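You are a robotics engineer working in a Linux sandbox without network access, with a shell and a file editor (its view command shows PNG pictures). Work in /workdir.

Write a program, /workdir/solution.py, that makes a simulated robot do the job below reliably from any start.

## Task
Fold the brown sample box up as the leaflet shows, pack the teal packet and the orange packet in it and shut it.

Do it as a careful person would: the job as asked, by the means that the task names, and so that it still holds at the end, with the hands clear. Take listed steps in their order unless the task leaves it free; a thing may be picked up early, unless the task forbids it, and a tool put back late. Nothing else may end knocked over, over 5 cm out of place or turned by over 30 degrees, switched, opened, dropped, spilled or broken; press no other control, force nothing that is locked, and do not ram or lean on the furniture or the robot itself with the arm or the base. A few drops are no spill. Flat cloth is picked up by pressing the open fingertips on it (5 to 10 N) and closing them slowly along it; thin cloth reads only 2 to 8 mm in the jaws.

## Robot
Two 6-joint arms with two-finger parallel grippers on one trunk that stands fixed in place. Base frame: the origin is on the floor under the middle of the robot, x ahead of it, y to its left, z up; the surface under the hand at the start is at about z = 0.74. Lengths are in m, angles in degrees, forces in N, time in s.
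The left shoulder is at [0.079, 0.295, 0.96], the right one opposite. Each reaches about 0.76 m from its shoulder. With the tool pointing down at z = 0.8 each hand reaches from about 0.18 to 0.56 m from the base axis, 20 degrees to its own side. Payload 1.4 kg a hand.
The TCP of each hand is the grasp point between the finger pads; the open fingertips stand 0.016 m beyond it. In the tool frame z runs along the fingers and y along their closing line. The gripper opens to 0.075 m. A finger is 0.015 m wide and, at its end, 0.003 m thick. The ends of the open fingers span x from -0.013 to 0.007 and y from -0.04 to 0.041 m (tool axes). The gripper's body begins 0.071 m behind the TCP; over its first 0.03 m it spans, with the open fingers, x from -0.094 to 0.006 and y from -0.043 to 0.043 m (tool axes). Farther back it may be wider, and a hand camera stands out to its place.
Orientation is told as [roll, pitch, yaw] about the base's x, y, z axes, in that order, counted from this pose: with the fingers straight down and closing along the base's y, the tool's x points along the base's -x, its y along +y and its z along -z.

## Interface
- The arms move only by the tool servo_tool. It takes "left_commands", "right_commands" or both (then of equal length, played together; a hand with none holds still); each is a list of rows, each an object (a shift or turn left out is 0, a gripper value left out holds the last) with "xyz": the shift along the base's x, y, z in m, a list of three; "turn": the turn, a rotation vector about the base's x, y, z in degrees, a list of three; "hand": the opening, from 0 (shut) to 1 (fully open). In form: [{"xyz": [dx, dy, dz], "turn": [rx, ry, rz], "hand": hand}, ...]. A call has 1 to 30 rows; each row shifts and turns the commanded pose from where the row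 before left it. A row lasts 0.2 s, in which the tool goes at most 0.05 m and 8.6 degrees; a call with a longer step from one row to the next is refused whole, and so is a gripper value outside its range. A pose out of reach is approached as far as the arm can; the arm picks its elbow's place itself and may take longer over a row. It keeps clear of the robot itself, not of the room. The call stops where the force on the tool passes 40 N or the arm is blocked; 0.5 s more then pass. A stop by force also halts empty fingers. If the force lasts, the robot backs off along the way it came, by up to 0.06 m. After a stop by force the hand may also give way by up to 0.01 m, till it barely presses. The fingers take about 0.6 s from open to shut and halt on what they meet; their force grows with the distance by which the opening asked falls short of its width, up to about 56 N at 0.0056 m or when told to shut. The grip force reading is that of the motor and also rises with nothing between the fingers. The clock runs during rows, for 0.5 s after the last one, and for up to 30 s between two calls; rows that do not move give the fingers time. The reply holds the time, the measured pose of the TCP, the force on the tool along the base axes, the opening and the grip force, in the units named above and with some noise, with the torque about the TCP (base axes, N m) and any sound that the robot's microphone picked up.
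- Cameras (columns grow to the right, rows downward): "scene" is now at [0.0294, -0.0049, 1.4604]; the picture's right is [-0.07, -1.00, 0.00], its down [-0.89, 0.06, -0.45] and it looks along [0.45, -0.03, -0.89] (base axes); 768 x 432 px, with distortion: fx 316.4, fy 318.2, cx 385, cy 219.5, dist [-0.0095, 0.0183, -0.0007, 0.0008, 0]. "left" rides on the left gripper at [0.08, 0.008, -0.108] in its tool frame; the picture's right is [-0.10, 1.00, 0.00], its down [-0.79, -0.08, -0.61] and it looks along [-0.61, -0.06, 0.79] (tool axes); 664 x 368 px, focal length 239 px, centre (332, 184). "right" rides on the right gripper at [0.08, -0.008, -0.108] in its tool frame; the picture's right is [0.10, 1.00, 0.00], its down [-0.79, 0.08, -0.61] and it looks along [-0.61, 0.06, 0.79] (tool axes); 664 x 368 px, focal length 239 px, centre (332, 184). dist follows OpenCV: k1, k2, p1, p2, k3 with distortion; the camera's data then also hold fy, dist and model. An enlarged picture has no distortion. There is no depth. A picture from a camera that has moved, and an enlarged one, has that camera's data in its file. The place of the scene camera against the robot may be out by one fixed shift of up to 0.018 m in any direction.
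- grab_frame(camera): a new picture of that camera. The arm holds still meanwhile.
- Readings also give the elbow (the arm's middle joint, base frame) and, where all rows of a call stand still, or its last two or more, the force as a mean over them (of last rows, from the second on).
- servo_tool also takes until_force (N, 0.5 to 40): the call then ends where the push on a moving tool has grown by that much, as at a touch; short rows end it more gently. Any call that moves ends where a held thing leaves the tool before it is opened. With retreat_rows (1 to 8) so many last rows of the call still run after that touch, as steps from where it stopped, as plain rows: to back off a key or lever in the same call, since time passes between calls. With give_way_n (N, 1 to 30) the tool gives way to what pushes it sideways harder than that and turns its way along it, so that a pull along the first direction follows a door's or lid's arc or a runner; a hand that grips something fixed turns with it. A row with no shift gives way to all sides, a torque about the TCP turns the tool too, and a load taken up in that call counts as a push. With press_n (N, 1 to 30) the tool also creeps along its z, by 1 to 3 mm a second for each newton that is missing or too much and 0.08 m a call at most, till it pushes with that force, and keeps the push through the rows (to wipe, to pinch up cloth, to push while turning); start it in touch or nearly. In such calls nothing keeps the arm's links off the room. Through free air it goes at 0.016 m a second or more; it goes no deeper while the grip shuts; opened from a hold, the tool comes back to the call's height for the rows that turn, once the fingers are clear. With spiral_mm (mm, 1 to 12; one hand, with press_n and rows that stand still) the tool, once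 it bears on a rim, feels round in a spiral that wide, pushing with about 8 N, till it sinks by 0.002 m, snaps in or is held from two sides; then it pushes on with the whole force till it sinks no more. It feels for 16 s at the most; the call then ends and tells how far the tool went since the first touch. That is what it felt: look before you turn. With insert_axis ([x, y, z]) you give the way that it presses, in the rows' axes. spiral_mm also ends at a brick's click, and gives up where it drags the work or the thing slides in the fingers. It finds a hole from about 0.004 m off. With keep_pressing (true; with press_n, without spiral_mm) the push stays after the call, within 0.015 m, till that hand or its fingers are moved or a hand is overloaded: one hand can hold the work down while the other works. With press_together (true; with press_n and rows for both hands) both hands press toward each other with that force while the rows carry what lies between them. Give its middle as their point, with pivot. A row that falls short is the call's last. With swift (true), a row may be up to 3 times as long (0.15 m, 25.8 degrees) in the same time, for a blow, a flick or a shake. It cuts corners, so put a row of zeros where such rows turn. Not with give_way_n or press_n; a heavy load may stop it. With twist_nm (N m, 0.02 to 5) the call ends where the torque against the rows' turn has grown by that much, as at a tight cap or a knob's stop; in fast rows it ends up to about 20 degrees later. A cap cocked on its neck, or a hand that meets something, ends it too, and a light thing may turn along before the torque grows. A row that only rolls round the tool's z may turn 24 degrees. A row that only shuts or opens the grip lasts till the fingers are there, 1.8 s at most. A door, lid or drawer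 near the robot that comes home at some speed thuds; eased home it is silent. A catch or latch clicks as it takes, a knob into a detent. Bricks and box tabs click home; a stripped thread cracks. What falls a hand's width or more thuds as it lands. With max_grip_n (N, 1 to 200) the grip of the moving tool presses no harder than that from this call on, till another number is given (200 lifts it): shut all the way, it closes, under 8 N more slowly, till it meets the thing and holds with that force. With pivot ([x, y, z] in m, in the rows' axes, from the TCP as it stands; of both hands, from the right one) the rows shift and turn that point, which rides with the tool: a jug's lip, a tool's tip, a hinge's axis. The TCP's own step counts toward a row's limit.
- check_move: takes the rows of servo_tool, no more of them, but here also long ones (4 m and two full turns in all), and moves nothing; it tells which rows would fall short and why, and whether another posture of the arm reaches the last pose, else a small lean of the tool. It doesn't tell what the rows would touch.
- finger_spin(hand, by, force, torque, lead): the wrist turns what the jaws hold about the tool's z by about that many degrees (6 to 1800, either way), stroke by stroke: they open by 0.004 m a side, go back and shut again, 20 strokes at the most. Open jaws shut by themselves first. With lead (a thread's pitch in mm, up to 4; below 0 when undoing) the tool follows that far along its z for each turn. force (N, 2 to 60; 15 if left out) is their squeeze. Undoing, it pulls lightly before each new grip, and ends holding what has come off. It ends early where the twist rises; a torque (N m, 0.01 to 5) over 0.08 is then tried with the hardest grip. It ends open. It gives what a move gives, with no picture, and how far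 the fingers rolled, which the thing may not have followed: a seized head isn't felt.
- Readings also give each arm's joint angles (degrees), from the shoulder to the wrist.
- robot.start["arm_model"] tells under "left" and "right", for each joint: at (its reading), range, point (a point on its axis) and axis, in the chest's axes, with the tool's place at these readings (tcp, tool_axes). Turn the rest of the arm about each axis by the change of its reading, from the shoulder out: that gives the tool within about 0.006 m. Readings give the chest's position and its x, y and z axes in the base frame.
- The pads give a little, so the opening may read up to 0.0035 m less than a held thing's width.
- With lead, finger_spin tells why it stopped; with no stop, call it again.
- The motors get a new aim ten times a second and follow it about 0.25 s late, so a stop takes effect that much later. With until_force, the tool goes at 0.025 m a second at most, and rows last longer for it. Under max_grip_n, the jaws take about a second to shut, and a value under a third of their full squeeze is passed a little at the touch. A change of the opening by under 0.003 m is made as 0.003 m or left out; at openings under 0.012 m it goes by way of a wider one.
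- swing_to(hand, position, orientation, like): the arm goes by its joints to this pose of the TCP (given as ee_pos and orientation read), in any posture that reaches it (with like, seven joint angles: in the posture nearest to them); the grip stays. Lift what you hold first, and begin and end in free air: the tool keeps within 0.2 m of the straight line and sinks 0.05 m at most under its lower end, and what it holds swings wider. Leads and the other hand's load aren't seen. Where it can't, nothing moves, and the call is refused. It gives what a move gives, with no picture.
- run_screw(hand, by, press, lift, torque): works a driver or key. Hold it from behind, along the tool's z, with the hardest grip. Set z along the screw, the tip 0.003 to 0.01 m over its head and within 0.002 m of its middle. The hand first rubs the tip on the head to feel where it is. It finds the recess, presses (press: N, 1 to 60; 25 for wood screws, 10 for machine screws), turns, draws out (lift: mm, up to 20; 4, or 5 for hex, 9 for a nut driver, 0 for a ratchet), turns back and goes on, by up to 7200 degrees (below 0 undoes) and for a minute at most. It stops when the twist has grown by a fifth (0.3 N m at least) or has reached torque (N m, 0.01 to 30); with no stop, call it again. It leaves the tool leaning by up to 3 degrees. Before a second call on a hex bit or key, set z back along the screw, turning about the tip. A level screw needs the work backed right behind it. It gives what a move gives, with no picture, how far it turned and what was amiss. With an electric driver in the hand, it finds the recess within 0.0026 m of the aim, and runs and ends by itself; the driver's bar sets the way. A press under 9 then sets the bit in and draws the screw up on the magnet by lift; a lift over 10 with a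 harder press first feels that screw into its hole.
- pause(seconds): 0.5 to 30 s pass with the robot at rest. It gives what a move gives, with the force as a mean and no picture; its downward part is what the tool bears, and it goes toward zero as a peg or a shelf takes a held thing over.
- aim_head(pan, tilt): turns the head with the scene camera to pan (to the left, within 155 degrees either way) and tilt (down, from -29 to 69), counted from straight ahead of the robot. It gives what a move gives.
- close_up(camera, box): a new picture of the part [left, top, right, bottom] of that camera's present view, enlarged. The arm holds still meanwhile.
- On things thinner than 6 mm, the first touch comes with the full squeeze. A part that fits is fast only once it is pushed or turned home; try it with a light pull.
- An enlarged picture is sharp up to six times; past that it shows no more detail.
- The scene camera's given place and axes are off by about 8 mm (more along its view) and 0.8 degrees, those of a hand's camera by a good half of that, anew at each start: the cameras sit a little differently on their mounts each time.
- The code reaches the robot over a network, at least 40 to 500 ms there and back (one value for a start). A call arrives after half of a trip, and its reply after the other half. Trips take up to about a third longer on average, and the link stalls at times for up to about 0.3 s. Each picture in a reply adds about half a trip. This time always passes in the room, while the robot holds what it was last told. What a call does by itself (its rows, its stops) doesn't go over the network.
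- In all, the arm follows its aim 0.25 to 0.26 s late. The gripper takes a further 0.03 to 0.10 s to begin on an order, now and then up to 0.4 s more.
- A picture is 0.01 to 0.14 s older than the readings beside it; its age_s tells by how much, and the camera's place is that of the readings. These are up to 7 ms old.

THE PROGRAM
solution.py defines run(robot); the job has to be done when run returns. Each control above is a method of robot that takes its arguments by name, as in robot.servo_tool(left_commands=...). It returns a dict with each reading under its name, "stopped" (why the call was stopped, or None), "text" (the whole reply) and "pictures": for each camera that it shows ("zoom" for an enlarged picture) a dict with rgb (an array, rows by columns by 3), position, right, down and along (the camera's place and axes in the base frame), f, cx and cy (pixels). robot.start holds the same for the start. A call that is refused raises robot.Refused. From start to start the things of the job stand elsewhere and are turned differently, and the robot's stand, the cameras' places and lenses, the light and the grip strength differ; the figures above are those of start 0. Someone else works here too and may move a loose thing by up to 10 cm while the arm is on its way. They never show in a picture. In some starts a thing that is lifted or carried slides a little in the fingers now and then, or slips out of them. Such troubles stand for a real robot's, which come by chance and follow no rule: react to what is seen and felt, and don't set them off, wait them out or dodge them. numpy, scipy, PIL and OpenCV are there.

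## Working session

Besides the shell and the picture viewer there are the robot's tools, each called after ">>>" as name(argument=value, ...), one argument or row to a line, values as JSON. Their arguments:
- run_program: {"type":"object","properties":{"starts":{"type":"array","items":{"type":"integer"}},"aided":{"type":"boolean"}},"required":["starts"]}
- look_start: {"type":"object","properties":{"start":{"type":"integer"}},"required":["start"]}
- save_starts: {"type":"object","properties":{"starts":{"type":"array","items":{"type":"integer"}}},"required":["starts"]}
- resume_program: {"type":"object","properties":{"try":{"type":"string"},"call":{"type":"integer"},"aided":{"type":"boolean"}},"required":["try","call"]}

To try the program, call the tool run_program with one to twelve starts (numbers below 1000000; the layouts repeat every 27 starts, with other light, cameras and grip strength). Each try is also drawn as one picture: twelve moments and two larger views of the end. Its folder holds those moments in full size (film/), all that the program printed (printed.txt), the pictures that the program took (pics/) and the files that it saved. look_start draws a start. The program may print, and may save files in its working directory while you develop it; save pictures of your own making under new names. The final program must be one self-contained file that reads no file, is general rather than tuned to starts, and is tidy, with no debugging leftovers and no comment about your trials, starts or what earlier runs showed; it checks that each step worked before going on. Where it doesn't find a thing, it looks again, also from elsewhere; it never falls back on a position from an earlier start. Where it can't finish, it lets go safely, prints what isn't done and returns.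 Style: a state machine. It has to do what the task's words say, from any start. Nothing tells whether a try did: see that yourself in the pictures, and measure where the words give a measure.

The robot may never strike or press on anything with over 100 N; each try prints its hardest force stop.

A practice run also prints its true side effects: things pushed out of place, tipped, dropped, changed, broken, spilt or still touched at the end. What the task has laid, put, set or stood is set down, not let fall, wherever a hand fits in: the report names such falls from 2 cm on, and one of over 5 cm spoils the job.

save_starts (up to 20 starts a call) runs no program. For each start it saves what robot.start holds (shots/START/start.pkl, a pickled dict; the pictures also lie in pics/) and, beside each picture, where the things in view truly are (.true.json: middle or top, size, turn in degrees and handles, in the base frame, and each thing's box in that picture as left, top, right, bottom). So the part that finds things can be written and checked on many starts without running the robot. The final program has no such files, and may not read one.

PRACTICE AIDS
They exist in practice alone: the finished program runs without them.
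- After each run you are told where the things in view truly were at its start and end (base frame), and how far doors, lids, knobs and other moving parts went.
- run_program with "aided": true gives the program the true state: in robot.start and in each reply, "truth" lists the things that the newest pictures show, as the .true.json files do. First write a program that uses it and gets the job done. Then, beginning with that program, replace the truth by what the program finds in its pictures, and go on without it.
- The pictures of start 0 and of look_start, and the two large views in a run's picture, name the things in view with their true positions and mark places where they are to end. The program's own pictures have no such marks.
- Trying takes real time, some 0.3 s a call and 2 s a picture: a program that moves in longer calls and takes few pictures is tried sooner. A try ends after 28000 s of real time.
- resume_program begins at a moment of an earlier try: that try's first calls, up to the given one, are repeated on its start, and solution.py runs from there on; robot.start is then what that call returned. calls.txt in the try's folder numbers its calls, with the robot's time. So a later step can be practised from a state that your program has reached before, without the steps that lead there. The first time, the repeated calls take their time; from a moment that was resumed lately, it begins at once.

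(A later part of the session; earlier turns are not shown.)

```bash
cd /workdir; cat src/h_work.py src/i_job.py
```

```text
# ---------------------------------------------------------------- skills

CAMERA_IN_TOOL = np.array([0.08, 0.0, -0.108])
SIGHT_IN_TOOL = unit([-0.3, 0.0, 0.95])
PARKED = np.array([45.0, 10.0, 95.0, 74.0, 0.0, 5.0])
LEAN_ON = 8 * MM
PRESS_ON = 14 * MM
GENTLY = 0.12
SLIP = 1.1


class Bench:
    """What is known of the table and the things on it, and the skills that work with them."""

    def __init__(self, robot):
        self.rig = Rig(robot)
        self.left, self.right = self.rig.arms
        self.rng = np.random.default_rng(0)
        self.carton = None
        self.corner = (0.0, -1.0)
        self.things = np.zeros((0, 3))
        self.packets = {}
        self.held = {}
        self.overview = None

    def surroundings(self, arm=None, but=None):
        """All but the carton and the packet named; the other arm counts if this one is given."""
        clouds = [pose(PACKET_DOTS) for colour, pose in self.packets.items() if colour != but]
        found = Obstacles(self.corner, self.things).plus(*clouds)
        other = self.rig.other(arm)
        return found.beside(other, [other.joints], other.width) if arm else found

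    def obstacles(self, arm):
        return self.surroundings(arm).plus(self.carton.dots())

    def travel(self, arm, goal, opening=None, obstacles=None):
        """Go through free air to a pose or to joints."""
        joints = arm.joints_for(goal) if isinstance(goal, Pose) else goal
        if spare(joints) < 0:
            raise Trouble(f"the {arm.name} arm cannot reach there")
        opening = arm.opening if opening is None else opening
        path = route(arm, joints, obstacles or self.obstacles(arm), max(opening, arm.opening))
        self.rig.drive({arm: path}, openings={arm: opening})

    def park(self, arm):
        self.travel(arm, PARKED * [arm.side, 1, 1, 1, 1, arm.side], WIDE)

    def lookouts(self, arm, target, obstacles, gap, count, far=0.27):
        """Joints from which the hand's camera has the target in plain sight."""
        found = []
        for _ in range(200 * count):
            R = axes(turn(toward(self.rng.uniform(0, 360)), self.rng.uniform(0, 60)) @ -UP,
                     toward(self.rng.uniform(0, 360)))
            joints = arm.joints_for(Pose(target - R @ (SIGHT_IN_TOOL * self.rng.uniform(0.18, far) + CAMERA_IN_TOOL), R))
            if spare(joints) > 6 and (R @ SIGHT_IN_TOOL)[2] < -0.55 and obstacles.gap(arm, joints, WIDE) > gap:
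                found.append(joints)
                if len(found) == count:
                    break
        return found

    def stand_by(self, arm):
        """Take the hand to its own side of the carton, where its camera looks at it."""
        self.let_go(arm)
        middle = self.carton.at(0, 0, 25)
        options = self.lookouts(arm, middle, self.obstacles(arm), 0.03, 60, far=0.33)

        def cost(joints):
            beside = (arm.side * (hand_skin(arm.pose_of(joints), WIDE) - middle)[:, 1]).min()
            return 3000 * max(0.0, 0.12 - beside) + np.abs(joints - arm.wanted).max()

        if options:
            self.travel(arm, min(options, key=cost), WIDE)
        else:
            self.park(arm)

    def close_view(self, points):
        """An enlarged picture of these points from the scene camera."""
        pixels = self.overview.project(points)[0]
        middle, size = (pixels.max(0) + pixels.min(0)) / 2, self.overview.size
        half = min(max(((np.ptp(pixels, axis=0) + 30) / size).max(), 0.2), 1.0) * size / 2
        middle = np.clip(middle, half, size - half)
        return self.rig.view("scene", [*(middle - half), *(middle + half)])

    def look(self, **doubt):
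        """Measure the carton anew."""
        views = [self.close_view(self.carton.corners())] + [self.rig.view(arm.name) for arm in self.rig.arms]
        self.carton = self.measure(views, doubt)

    def measure(self, views, doubt):
        return refine(self.carton, views, {"shift": (0.02, 0.02, 0), "turn": (0, 0, 8), **doubt}, (16, 10, 6, 4, 3, 2, 1.5))[0]

    def choose(self, options, plan, obstacles=None, least=0.2):
        """The pinch, out of these, that best leads the carton through the plan."""
        pinch, score = best_pinch(options, plan, obstacles or self.surroundings(), self.carton)
        self.note("pinch", options[0].arm.name, options[0].name, round(score, 2), pinch and pinch.choice)
        if score < least:
            raise Trouble(f"the {options[0].arm.name} hand has no good grip on the {options[0].name}")
        return pinch

    def make_way(self, arm, postures):
        """Take the other hand, if it is idle, out of the way of these postures."""
        other = self.rig.other(arm)
        swept = Obstacles(self.corner).beside(arm, postures, AJAR)
        if other not in self.held and swept.gap(other, other.joints, other.width) < 0.05:
            self.park(other)

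    def take(self, pinch, plan, **doubt):
        """Close the fingers on the panel, after a last look; returns the plan fitted to where the carton lies."""
        arm, expected = pinch.arm, self.carton
        self.let_go(arm)
        self.make_way(arm, pinch.sweep(self.carton, plan))
        self.travel(arm, pinch.entry(self.carton, plan[0]).back(RUN_UP), AJAR)
        self.look(**{pinch.name: 6, **doubt})
        plan = [carton.moved(self.carton.laid().pose @ expected.laid().pose.inverse()) for carton in plan]
        pose = pinch.entry(self.carton, plan[0])
        self.rig.follow(arm, [pose.back(RUN_UP)])
        self.rig.settle(arm, 2 * MM)
        self.rig.follow(arm, [pose])
        self.rig.settle(arm)
        self.held[arm] = pinch
        self.rig.grip(arm, 0.0, max_grip_n=200)
        if not 1 * MM < arm.width < 5 * MM:
            raise Trouble(f"the {arm.name} fingers did not close on the {pinch.name}")
        self.carton = plan[0]
        return plan

    def grasp(self, options, plan, least=0.2):
        """Have one of these pinches on the carton, fit for the plan; keeps a grip that will do."""
        arm = options[0].arm
        obstacles = self.surroundings(arm if self.rig.other(arm) in self.held else None)
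        held = self.held.get(arm)
        if held and held.name == options[0].name and best_pinch([held], plan, obstacles)[1] > max(least, 0.6):
            self.make_way(arm, held.sweep(self.carton, plan)[1:])
            return plan
        return self.take(self.choose(options, plan, obstacles, least), plan)

    def lead(self, arm, *cartons, press=LEAN_ON, pace=0.6):
        """Bring the carton by the pinched panel through these states, leaning on the table."""
        states = through([self.carton, *cartons], 8)
        self.rig.follow(arm, [self.held[arm].on(carton) + -press * UP for carton in states], pace)
        self.carton = states[-1]

    def let_go(self, arm):
        if arm in self.held:
            if self.held.pop(arm):
                self.rig.grip(arm, AJAR)
            self.rig.follow(arm, [Pose(arm.pose.p, arm.goal.R).back(RUN_UP)])

    def pin(self, arm, pose):
        """Press the carton onto the table with the shut fingertips."""
        self.let_go(arm)
        self.make_way(arm, [arm.joints_for(pose)])
        self.travel(arm, pose + 0.03 * UP, 0.0)
        self.rig.settle(arm, 3 * MM)
        self.held[arm] = None
        self.rig.follow(arm, [pose + -PRESS_ON * UP], GENTLY)

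    def slide(self, shift):
        """Push the flat blank along the table under the right hand's fingertips."""
        pose, score = best_pin(self.right, self.carton, [(-20, 30), (-20, 0), (-20, -30)], self.surroundings(), shift)
        if score < 0.3:
            raise Trouble("the blank is out of reach")
        self.pin(self.right, pose)
        self.rig.follow(self.right, [self.right.goal + SLIP * shift], 0.3)
        self.carton = self.carton.moved(Pose(shift))
        self.let_go(self.right)


# ---------------------------------------------------------------- the job

EARS = ["back ear-", "back ear+", "front ear-", "front ear+"]


class Job(Bench):
    """The state machine. Each state does one step, checks it and returns the next state."""

    def survey(self):
        for arm in self.rig.arms:
            self.rig.swing(arm, PARKED * [arm.side, 1, 1, 1, 1, arm.side])
        for pan, tilt in ((0, 58), (-20, 52), (20, 52)):
            self.rig.call("aim_head", pan=pan, tilt=tilt)
            self.overview = self.rig.view("scene")
            guesses = blank_guesses(self.overview)
            view = self.close_view(np.vstack([guess.corners() for guess in guesses]))
            fits = [refine(guess, [view], {"shift": (0.02, 0.02, 0), "turn": (0, 0, 5)})[0] for guess in guesses]
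            self.carton = max(fits, key=lambda fit: agreement(fit, [view])[0])
            if agreement(self.carton, [view])[0] > 0.2:
                self.take_stock()
                return self.calibrate
        raise Trouble("the blank is not to be seen")

    def take_stock(self):
        """Find the table's edges, the packets and the other things in the overview."""
        self.corner = table_corner(self.overview, self.carton)
        view = self.close_view([[x, y, TABLE] for x in (0.22, 0.75) for y in (-0.15, 0.42)])
        found = {colour: find_packet(view, colour) or find_packet(self.overview, colour) for colour in COLOURS}
        self.packets = {colour: pose for colour, pose in found.items() if pose}
        known = [self.carton.corners([name]) for name in NAMES] + [p(PACKET_CORNERS) for p in self.packets.values()]
        self.things = other_things(self.overview, self.corner, known)

    def calibrate(self):
        calibration = Calibration(self.rig, self.carton)
        calibration.sight(self.close_view(self.carton.corners()), (8, 6, 4, 3, 2, 1.5))
        for arm in self.rig.arms:
            obstacles = self.obstacles(arm).plus(self.carton.dots() + 0.02 * UP)
            options = [joints for far in (0.25, 0.33) for y in (-40, 30, 90)
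                       for joints in self.lookouts(arm, self.carton.at(0, y), obstacles, 0.025, 40, far)]
            chosen = options[:1]
            while len(chosen) < 9:
                chosen.append(max(options, key=lambda q: min(np.linalg.norm((q - c)[3:] * [1, 1, 0.6]) for c in chosen)))
            for joints in sorted(chosen, key=lambda q: q[5]):
                self.travel(arm, joints, WIDE, obstacles)
                calibration.sight(self.rig.view(arm.name), (28, 20, 14, 10, 7, 5, 3, 2, 1.5))
                calibration.solve()
            self.park(arm)
        for view in list(calibration.sightings):
            calibration.sight(view, (8, 6, 4, 3, 2, 1.5))
        calibration.solve()
        self.note("calibration", calibration)
        self.carton = calibration.carton
        self.overview = self.rig.view("scene")
        self.take_stock()
        return self.first_side

    def edge_plan(self, name, carton):
        """The pinches and the plan for raising a side that overhangs the table's edge, and their rating."""
        inward = carton.moved(Pose([0, 0.03, 0]))
        options, best = pinches(self.right, name, [23], [0, -20, 20, -35, 35], range(-60, 31, 10)), (None, -1.0)
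        for first in (12, 22):
            plan = [carton.bent({name: first}), carton.bent({name: 50}), inward.bent({name: 100})]
            score = best_pinch(options, plan, self.surroundings(self.right), carton, 0.9)[1]
            best = max(best, (plan, score), key=lambda pair: pair[1])
        return options, *best

    def first_side(self):
        """Slide the side that faces right over the table's edge, where it can be pinched, and raise it."""
        name = "side+" if self.carton.yaw < 0 else "side-"
        for _ in range(6):
            options, plan, score = self.edge_plan(name, self.carton)
            if score > 0.7:
                break
            x, y, _ = self.carton.pose.p
            shifts = [np.array([np.clip(x, 0.39, 0.42) - x, self.corner[1] + inside * MM - y, 0])
                      for inside in range(85, 45, -5)]
            shift, score = easiest(shifts, lambda s, _: self.edge_plan(name, self.carton.moved(Pose(s)))[2], 0.9)
            self.note("shift", shift, score)
            if score < 0.3:
                raise Trouble("no way to pinch the first side")
            self.slide(shift - [0, 6 * MM, 0])
            self.stand_by(self.right)
            self.look()
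        else:
            raise Trouble("the blank would not slide to the table's edge")
        self.lead(self.right, *self.grasp(options, plan)[1:])
        self.lead(self.right, self.carton.bent({name: 60}))
        return self.second_side

    def side_of(self, arm):
        return "side+" if arm is self.right else "side-"

    def carry(self, goal):
        """Bring the carton by a side wall to that place, with as many grips as it takes."""
        raised = [name for name in ("side+", "side-") if self.carton.angles[name] > 30]
        for _ in range(4):
            distance, angle = self.carton.pose.apart(goal.pose)
            if distance < 0.01 and angle < 3:
                return
            ways = [(pinches(arm, name, [23], [0, -25, 25], [0, -15, 15, -30, 30, -45, 45]),
                     between(self.carton, Carton(goal.pose, self.carton.angles), share))
                    for share in (1.0, 0.7, 0.4) for arm in (self.right, self.left) for name in raised]
            (options, plan), _ = easiest(ways, lambda way, _: best_pinch(*way, self.surroundings(), self.carton, 0.6)[1], 0.6)
            self.let_go(self.rig.other(options[0].arm))
            self.lead(options[0].arm, *self.grasp(options, plan)[1:], press=2 * MM)
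        raise Trouble("the carton could not be brought into place")

    def arrange(self, rate, yaws=range(-210, -59, 15), enough=0.9):
        """See that the carton lies where the next step is rated well enough, moving it no farther than need be."""
        rest = cKDTree(self.surroundings().points)

        def rating(place, floor):
            room = (place.dots().mean(0)[:2] - self.corner - 0.02).min() / 0.02
            if room > floor:
                swept = np.vstack([carton.dots()[::3] for carton in between(self.carton, place, size=15)[1:]])
                room = min(room, rest.query(swept, distance_upper_bound=0.05)[0].min() / 0.02)
            return min(room, rate(place)) if room > floor else room

        if rate(self.carton) < 0.8 * enough:
            stations = itertools.product((0.38, 0.42, 0.46), self.corner[1] + np.array([0.08, 0.12, 0.16, 0.2]), yaws)
            places = sorted((Carton.lying(*place, self.carton.angles) for place in stations),
                            key=lambda place: np.dot(place.pose.apart(self.carton.pose), [500, 1]))
            place, score = easiest(places, rating, enough)
            self.note("arrange", place and (place.pose.p[:2], round(place.yaw)), round(score, 2))
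            if score < 0.2:
                raise Trouble("there is no place for the carton that suits the next step")
            self.carry(place)

    def prepare(self, ways, **where):
        """Arrange the carton for one of the ways, each some pinches and what gives their plan, and take hold.

        Returns the arm and the plan.
        """
        def best(carton):
            return easiest(ways, lambda way, _: best_pinch(way[0], way[1](carton), self.surroundings(), carton, 0.9)[1], 0.9)

        self.arrange(lambda carton: best(carton)[1], **where)
        options, plan_for = best(self.carton)[0] or ways[0]
        self.let_go(self.rig.other(options[0].arm))
        return options[0].arm, self.grasp(options, plan_for(self.carton))

    def team_up(self, strokes, holds, **where):
        """Arrange the carton for one of the strokes, have the other hand hold it by one of its pinches, and get ready."""
        def team(carton):
            found, around = {}, self.surroundings()

            def rate(stroke, floor):
                score = stroke.rate(carton, around)
                if score > max(floor, 0.0):
                    found[stroke], room = best_pin(self.rig.other(stroke.arm), carton, holds,
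                                                   around.beside(stroke.arm, stroke.sweep(carton), AJAR))
                    score = min(score, room)
                return score

            stroke, score = easiest(strokes, rate, 0.9)
            return stroke, found.get(stroke), score

        self.arrange(lambda carton: team(carton)[2], **where)
        for arm in self.rig.arms:
            self.let_go(arm)
        stroke, hold, score = team(self.carton)
        self.note("pinch", stroke and stroke.arm.name, round(score, 2))
        if score < 0.1:
            raise Trouble("there is no room for both hands at the carton")
        self.pin(self.rig.other(stroke.arm), hold)
        self.travel(stroke.arm, *stroke.on(self.carton)[0])
        self.look()
        self.rig.follow(stroke.arm, [stroke.on(self.carton)[0][0]])
        self.rig.settle(stroke.arm)
        return stroke

    def perform(self, stroke):
        arm = stroke.arm
        for opening, stage in itertools.groupby(stroke.on(self.carton), key=lambda pair: pair[1]):
            poses = [pose for pose, _ in stage]
            with suppress(Slipped):
                if opening != arm.opening:
                    self.rig.grip(arm, opening, max_grip_n=15)
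                self.note("grip", arm.width)
                self.rig.follow(arm, poses, 0.3)
            self.rig.bear_down(arm, poses[-1])
            self.note("stage", round(opening / MM), ((arm.pose.p - poses[-1].p) @ self.carton.pose.R / MM).round(), ((arm.goal.p - poses[-1].p) / MM).round())

    def overbend(self, arm, plan, most, dwell, press=LEAN_ON):
        """Hold the pinched panel well past its place, as far as there is room, so that it springs back to there."""
        pinch, last = self.held[arm], plan[-1]
        for angle in np.arange(last.angles[pinch.name], most + 1, 2):
            if best_pinch([pinch], [plan[-1], last.bent({pinch.name: angle})], self.surroundings(arm))[1] < 0.05:
                break
            last = last.bent({pinch.name: angle})
        self.lead(arm, *plan[1:], last, press=press)
        for _ in range(dwell // 15):
            self.rig.wait(15)
        self.note("overbent", last.angles[pinch.name])
        self.lead(arm, last.bent({pinch.name: last.angles[pinch.name] * (0.68 if dwell else 0.58)}), press=press)
        self.lead(arm, self.carton.laid(), press=0)
        self.let_go(arm)
        self.look(**{pinch.name: 10})

    def second_side(self):
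        """Tip the blank by the side that is held, so that the other hand can pinch the other side."""
        name = "side-"
        self.carry(Carton.lying(0.38, -0.05, -80))
        flat = self.carton.bent({"side+": 48})
        self.lead(self.right, *self.grasp(pinches(self.right, "side+", [23], [0], range(-45, 46, 15)),
                                          [self.carton, flat.pitched(262, 18)])[1:], press=0)
        self.stand_by(self.left)
        self.look(**{"side+": 8})
        flat = self.carton.laid()
        plan = [self.carton.bent({name: 15}), flat.bent({name: 50}), flat.bent({name: 100})]
        plan = self.take(self.choose(pinches(self.left, name, [23], [0, -20, 20], range(-30, 61, 10)), plan), plan)
        self.let_go(self.right)
        self.park(self.right)
        self.lead(self.left, *plan[1:])
        self.lead(self.left, self.carton.bent({name: 60}))
        return self.crease_sides

    def crease_sides(self):
        for arm, angle, dwell in ((self.left, 147, 20), (self.right, 141, 60)):
            name = self.side_of(arm)
            options = pinches(arm, name, [23, 28], [0], arm.side * np.arange(-30, 61, 10))
            plan = self.prepare(options, lambda carton: [carton, carton.bent({name: angle})])
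            self.let_go(self.rig.other(arm))
            self.overbend(arm, self.grasp(options, plan)[-1], dwell, 86, LEAN_ON)
        return self.ears

    def ears(self):
        """Turn in an ear that is not yet in, bearing on the far end of its side so that the blank stays put."""
        def way(name, arm):
            down, end = (1 if name in ("front ear+", "back ear-") else -1), (1 if "back" in name else -1)

            def plan_for(carton):
                upright = carton.bent({PANELS[name].parent: 89})
                return [upright] + [c.pitched(58 * end, -3 * end) for c in (upright, upright.bent({name: 153}))]

            return pinches(arm, name, [45], [0, -6 * down], down * np.array([90, 75, 105, 60])), plan_for

        ways = [way(name, arm) for name in EARS if self.carton.angles[name] < 78 for arm in (self.right, self.left)]
        if not ways:
            return self.front
        self.overbend(*self.prepare(ways), 153, 15, 6 * MM)
        return self.ears

    def roll(self, name, holds):
        """Fold a wall up by rolling the carton over that crease and back, so that the table does the bending."""
        y = PANELS[name].pivot[1] / MM

        def plan_for(carton):
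            return [carton.pitched(y, np.sign(y) * a).bent({name: a}) for a in steps(0, 88, 11)]

        arm, plan = self.prepare([(options, plan_for) for options in holds])
        self.lead(arm, *plan[1:], press=6 * MM)
        self.rig.wait(10)
        self.note("rolled")
        self.lead(arm, *plan[-2::-1], press=2 * MM)
        self.carton = self.carton.bent({name: 45})
        self.let_go(arm)
        self.look(**{name: 15})

    def front(self):
        self.roll("front", [pinches(arm, name, [23], [0, -25, 25], [0, -15, 15, -30, 30, -45, 45])
                            for arm in (self.right, self.left) for name in ("side+", "side-")])
        return self.inner

    def inner(self):
        """Push the inner wall over the ears with one finger, then squeeze it against the front wall."""
        now = Carton(Pose(), self.carton.angles)
        up = now.bent({"front": 90, "top": now.angles["top"] + 15})
        way = []
        for state in through([now.bent({"front": now.angles["front"] - 20}), up, up.bent({"top": 92, "inner": 18})], 15):
            face, edge = (state.on("inner", 0, -116.5 - out, -2)[1:] / MM for out in (31, 45))
            z = min(face[1], edge[1] - 17) if edge[0] < face[0] else face[1]
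            way.append((min(face[0], edge[0] - 0.36 * (edge[1] - z)) - 25, z, 46))
        way = [(way[0][0], way[0][1] + 40, 46), *way, (-50, 27, 46), (-46, 22, 32), (-47, 8, 26)]
        strokes = [Stroke(arm, "front", way, axes(turn([0, 1, 0], lean) @ -UP, np.array([0, flip, 0])))
                   for lean in (0, -15, 15, -30, 30) for arm in self.rig.arms for flip in (1, -1)]
        for stroke in strokes:
            stroke.fixed = [name for name in stroke.fixed if "front" not in name]
        stroke = self.team_up(strokes, [(x, y) for y in (95, 135, 175) for x in (0, -40, 40)])
        self.perform(stroke)
        arm = stroke.arm
        self.rig.grip(arm, 0.0, max_grip_n=200)
        self.note("squeezed", arm.width)
        self.carton = self.carton.bent({"front": 90, "top": 82, "inner": 98})
        self.let_go(self.rig.other(arm))
        wall = Pose(arm.pose.p, arm.goal.R)
        top = tips_at(wall([0, 0, TIP]) * [1, 1, 0] + (TABLE + 0.051) * UP, wall.R)
        self.rig.grip(arm, 24 * MM)
        self.rig.follow(arm, [wall, top + 0.02 * UP])
        self.rig.grip(arm, 0.0)
        self.rig.settle(arm)
        self.held[arm] = None
        self.rig.follow(arm, [top + -PRESS_ON * UP], GENTLY)
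        self.note("clicks", self.rig.clicks)
        self.let_go(arm)
        self.look()
        return self.back

    def back(self):
        self.roll("back", [pinches(arm, name, [23], [0, -25, 25], [0, -15, 15, -30, 30, -45, 45])
                           for arm in (self.right, self.left) for name in ("side+", "side-")])
        return self.wings

    def lid_way(self, name, arm, peak):
        end = -1 if name == "wing-" else 1
        return (pinches(arm, name, [22], -end * np.array([20, 5]), end * np.array([15, 0, 30, -15, 45, -30])),
                lambda carton: [carton.bent({name: max(12, carton.angles[name])}), carton.bent({name: peak})])

    def wings(self):
        """Raise each wing, then overbend it with a new grip until it stays square to the lid."""
        for low, peak, most, dwell in ((35, 105, 115, 0), (87, 147, 155, 60)):
            ways = [self.lid_way(name, arm, peak) for name in ("wing+", "wing-") if self.carton.angles[name] < low
                    for arm in (self.right, self.left)]
            if ways:
                self.overbend(*self.prepare(ways, yaws=range(-150, -29, 15)), most, dwell, 3 * MM)
                return self.wings
        return self.flap

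    def flap(self):
        ways = [self.lid_way("flap", arm, 100) for arm in (self.right, self.left)]
        self.overbend(*self.prepare(ways, yaws=range(-180, 1, 15)), 100, 0, 3 * MM)
        return None

    def note(self, *what):
        pass


def run(robot):
    state = Job(robot).survey
    while state:
        state = state()
```

```bash
cd /workdir; cat dev/x.py; cat dev/build.py; cat dev/off.py
```

```text
def key(point,tilt,opening,finger=0):
    y,z=np.array(point)-finger*opening/2*np.array([np.cos(np.radians(tilt)),np.sin(np.radians(tilt))])
    return y,z,tilt,opening
class Gest:
    def __init__(s,arm,keys,flip,lean=0,x=0):
        s.arm=arm;s.keys=keys
        s.local=[(tips_at(np.array([x,y,z])*MM,turn([1,0,0],t)@turn([0,1,0],lean)@axes(-UP,[0,flip,0])),w*MM) for y,z,t,w in keys]
    def on(s,c): return [(c.pose@p,w) for p,w in s.local]
def scripts(c):
    now=Carton(Pose(),c.angles)
    def wall(b,r=39): return now.bent({'back':b}).on('back',0,61.5+r,-3)[1:]/MM
    def flap(l,f,r=27): return now.bent({'back':87,'lid':l,'flap':f}).on('flap',0,222.7+r,-2)[1:]/MM
    b0=c.angles['back'];f0=c.angles['flap'];l0=c.angles['lid']
    def lid(b,l,s): return now.bent({'back':b,'lid':l}).on('lid',0,109.6+s,-3)[1:]/MM
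    stop=key((-67,38),68,0)
    S=[(key((-90,48),68,0),key(lid(b0,l0,42)+[40,20],-55,70,-1)),(stop,key(lid(b0,l0,42)+[12,0],-55,70,-1))]
    S+=[(stop,key(lid(b,l,s),t,70,-1)) for b,l,s,t in ((52,l0+7,40,-52),(70,l0+16,40,-48),(90,58,42,-45),(92,64,52,-36))]
    hold=key(lid(90,67,62),-31,70,-1)
    S+=[(stop,hold),(key((-105,48),68,0),hold),(key(flap(67,f0)+[-30,25],68,45,1),hold),(key(flap(67,f0-12),68,45,1),hold)]
    S+=[(key(flap(67,f),68,45,1),hold) for f in (65,80,95,110)]
    S+=[(key(flap(77,108),68,45,1),key(lid(90,77,64),-26,70,-1))]
    away=key((-95,75),68,45,1)
    S+=[(away,key(lid(90,77,64),-26,70,-1)),(away,key(lid(90,88,66),-20,70,-1)),(away,key(lid(90,99,66),-18,70,-1)),(away,key((75,70),-18,70,1))]
    return [s[0] for s in S],[s[1] for s in S]
def plan2(job,c):
    A,B=scripts(c);ob=job.surroundings();out=[]
    for keys,arm in ((A,job.right if abs(c.yaw)<90 else job.left),(B,job.left if abs(c.yaw)<90 else job.right)):
        out.append(easiest([Gest(arm,keys,f,l) for l in(0,15,-15,30,-30) for f in(1,-1)],lambda g,fl:ease(arm,[(p,w,ob) for p,w in g.on(c)],fl),1.0))
    return out
def exp(self):
    self.look()
    self.arrange(lambda c:min(s for _,s in plan2(self,c)),yaws=range(-210,31,15))
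    for a in self.rig.arms: self.let_go(a)
    self.look()
    return self.exp2
def exp2(self):
    (A,sa),(B,sb)=plan2(self,self.carton);print(sa,sb)
    a,b=A.on(self.carton),B.on(self.carton)
    self.travel(A.arm,*a[0]);self.travel(B.arm,*b[0]);self.rig.settle(A.arm);self.rig.settle(B.arm)
    c0=self.carton
    for k in range(1,len(a)):
        paths={};op={}
        for g,(p,w) in ((A,a[k]),(B,b[k])):
            if g.keys[k]!=g.keys[k-1]:
                paths[g.arm]=[g.arm.joints_for(q) for q in g.arm.goal.line_to(p)]
                if w!=g.arm.opening: op[g.arm]=w
        with suppress(Slipped): self.rig.drive(paths,0.25,op)
        t=true_carton(self.rig.robot,self.carton);d=c0.pose.inverse()@t.pose
        print(k,'d',(d.p/MM).round().astype(int),'tilt %.0f'%np.degrees(twist_of(d.R))[0],' '.join(f'{SHORT[n]}={t.angles[n]:.0f}' for n in('back','lid','flap','wing+','wing-')),*[((g.arm.pose.p-g.arm.goal.p)@c0.pose.R/MM).round().astype(int) for g in(A,B)])
        if abs(np.degrees(twist_of(d.R))[0])>15: return
    self.rig.wait(10);self.look()
Job.exp=exp;Job.exp2=exp2
def lid_ways(self):
    def plan_for(c):
        b=c.angles['back']
        def tipped(l): return c.bent({'lid':l}).pitched(61.5,b)
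        return [c,tipped(b),tipped(68),tipped(b),c.bent({'lid':38,'wing+':100,'wing-':100})]
    return [(pinches(a,n,[19],e*np.array([0,15,-15]),e*np.array([45,30,60,15,0,75])),plan_for) for a in self.rig.arms for n,e in(('wing+',1),('wing-',-1))]
def lid(self):
    arm,plan=self.prepare(lid_ways(self),yaws=range(-195,1,15))
    c0=self.carton
    for st,press in zip(plan[1:],(8,8,5,1)):
        self.lead(arm,st,press=press*MM)
        t=true_carton(self.rig.robot,self.carton);d=c0.pose.inverse()@t.pose
        print([round(st.angles[n]) for n in('back','lid','flap')],'d',(d.p/MM).round().astype(int),'tilt %.0f'%np.degrees(twist_of(d.R))[0],' '.join(f'{SHORT[n]}={t.angles[n]:.0f}' for n in('back','lid','flap','wing+','wing-')),((arm.pose.p-arm.goal.p)@c0.pose.R/MM).round().astype(int))
        if st.angles['lid']>60: self.rig.wait(15)
    self.let_go(arm);self.look()
    return self.exp
Job.lid=lid



def flap(self):
    ways = [self.lid_way("flap", arm, 100) for arm in (self.right, self.left)]
    self.overbend(*self.prepare(ways, yaws=range(-195, 1, 15)), 100, 0, 3 * MM)
    return self.lid
Job.flap=flap

def wings3(self):
    for name in ('wing-','wing+'):
        ways=[self.lid_way(name,arm,147) for arm in (self.right,self.left)]
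        self.overbend(*self.prepare(ways, yaws=range(-150, -29, 15)), 155, 60, 3 * MM)
    return self.flap
Job.wings3=wings3
#!/usr/bin/env python3
"""build.py [final] [truth] [ck=FILE] [goto=STATE] [stop=STATE] [x=EXTRA.py]"""
import sys,glob,base64,zlib
a=dict((x.split('=')+[True])[:2] for x in sys.argv[1:])
s=''.join(open(f).read() for f in sorted(glob.glob('/workdir/src/*.py')))
if 'final' not in a:
    r=base64.b64encode(zlib.compress(open(glob.glob(a['ck'])[0],'rb').read())).decode() if 'ck' in a else None
    s+=f"\nUSE_TRUTH={'truth' in a}\nFAST={'fast' in a}\nRESUME={r!r}\nGOTO={a.get('goto')!r}\nSTOP={a.get('stop')!r}\n"+open('/workdir/dev/harness.py').read()
    if 'x' in a: s+='\n'+open(a['x']).read()
compile(s,'solution.py','exec');open('/workdir/solution.py','w').write(s)
"""offline: whole program + harness, with checkpoints"""
import glob,pickle,sys,json,time
for f in sorted(glob.glob('/workdir/src/*.py')): exec(compile(open(f).read(),f,'exec'))
USE_TRUTH=True;FAST=False;RESUME=GOTO=STOP=None
exec(compile(open('/workdir/dev/harness.py').read(),'harness','exec'))
st0=pickle.load(open('/workdir/shots/0/start.pkl','rb'));L,Rt=Arm('left',st0),Arm('right',st0)
def ck(f): return pickle.load(open(glob.glob('/workdir/runs/'+f+'*')[0],'rb'))[0]
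def obs(f): return pickle.load(open(glob.glob('/workdir/runs/'+f+'*')[0],'rb'))
def draw(carton,view,col=(0,255,0),im=None,k=1):
    if im is None: im=cv2.resize(view.rgb[...,::-1].copy(),None,fx=k,fy=k)
    o=Outline(carton,view)
    for p,n,t,a,b,fr in zip(o.pixels,o.normal,o.tangent,o.inner,o.outer,o.free):
        for d in {a,b}:
            q=(p+n*d+.5)*k-.5
            cv2.line(im,tuple(np.int32((q-t*1.5)*16)),tuple(np.int32((q+t*1.5)*16)),col if fr else (255,255,0),1,cv2.LINE_AA,4)
    return im
def mont(ims,cols,f='/workdir/pics/m.png',size=None):
    size=size or ims[0].shape[1::-1]
    ims=[cv2.resize(i,size,interpolation=cv2.INTER_AREA) for i in ims];ims+=[np.zeros_like(ims[0])]*(-len(ims)%cols)
    cv2.imwrite(f,np.vstack([np.hstack(ims[k:k+cols]) for k in range(0,len(ims),cols)]))
def posed(arm,pose,w=PINCHED):
    a=Arm(arm.name,st0);a.joints=a.wanted=a.joints_for(pose);a.pose=pose;a.width=a.opening=w;return a
def bodies(arm,pose,w=PINCHED): return np.vstack(arm.bodies(arm.joints_for(pose),w))
def fmt(r): return '   --    ' if r[0] is None else f'{r[1]:5.2f} '+str(r[0].choice).replace(' ','')
def cyl(x,y,r=.028,h=.055): return np.array([[x+r*np.cos(a),y+r*np.sin(a),TABLE+z] for a in np.arange(0,6.28,.5) for z in(.01,.03,h)])
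```

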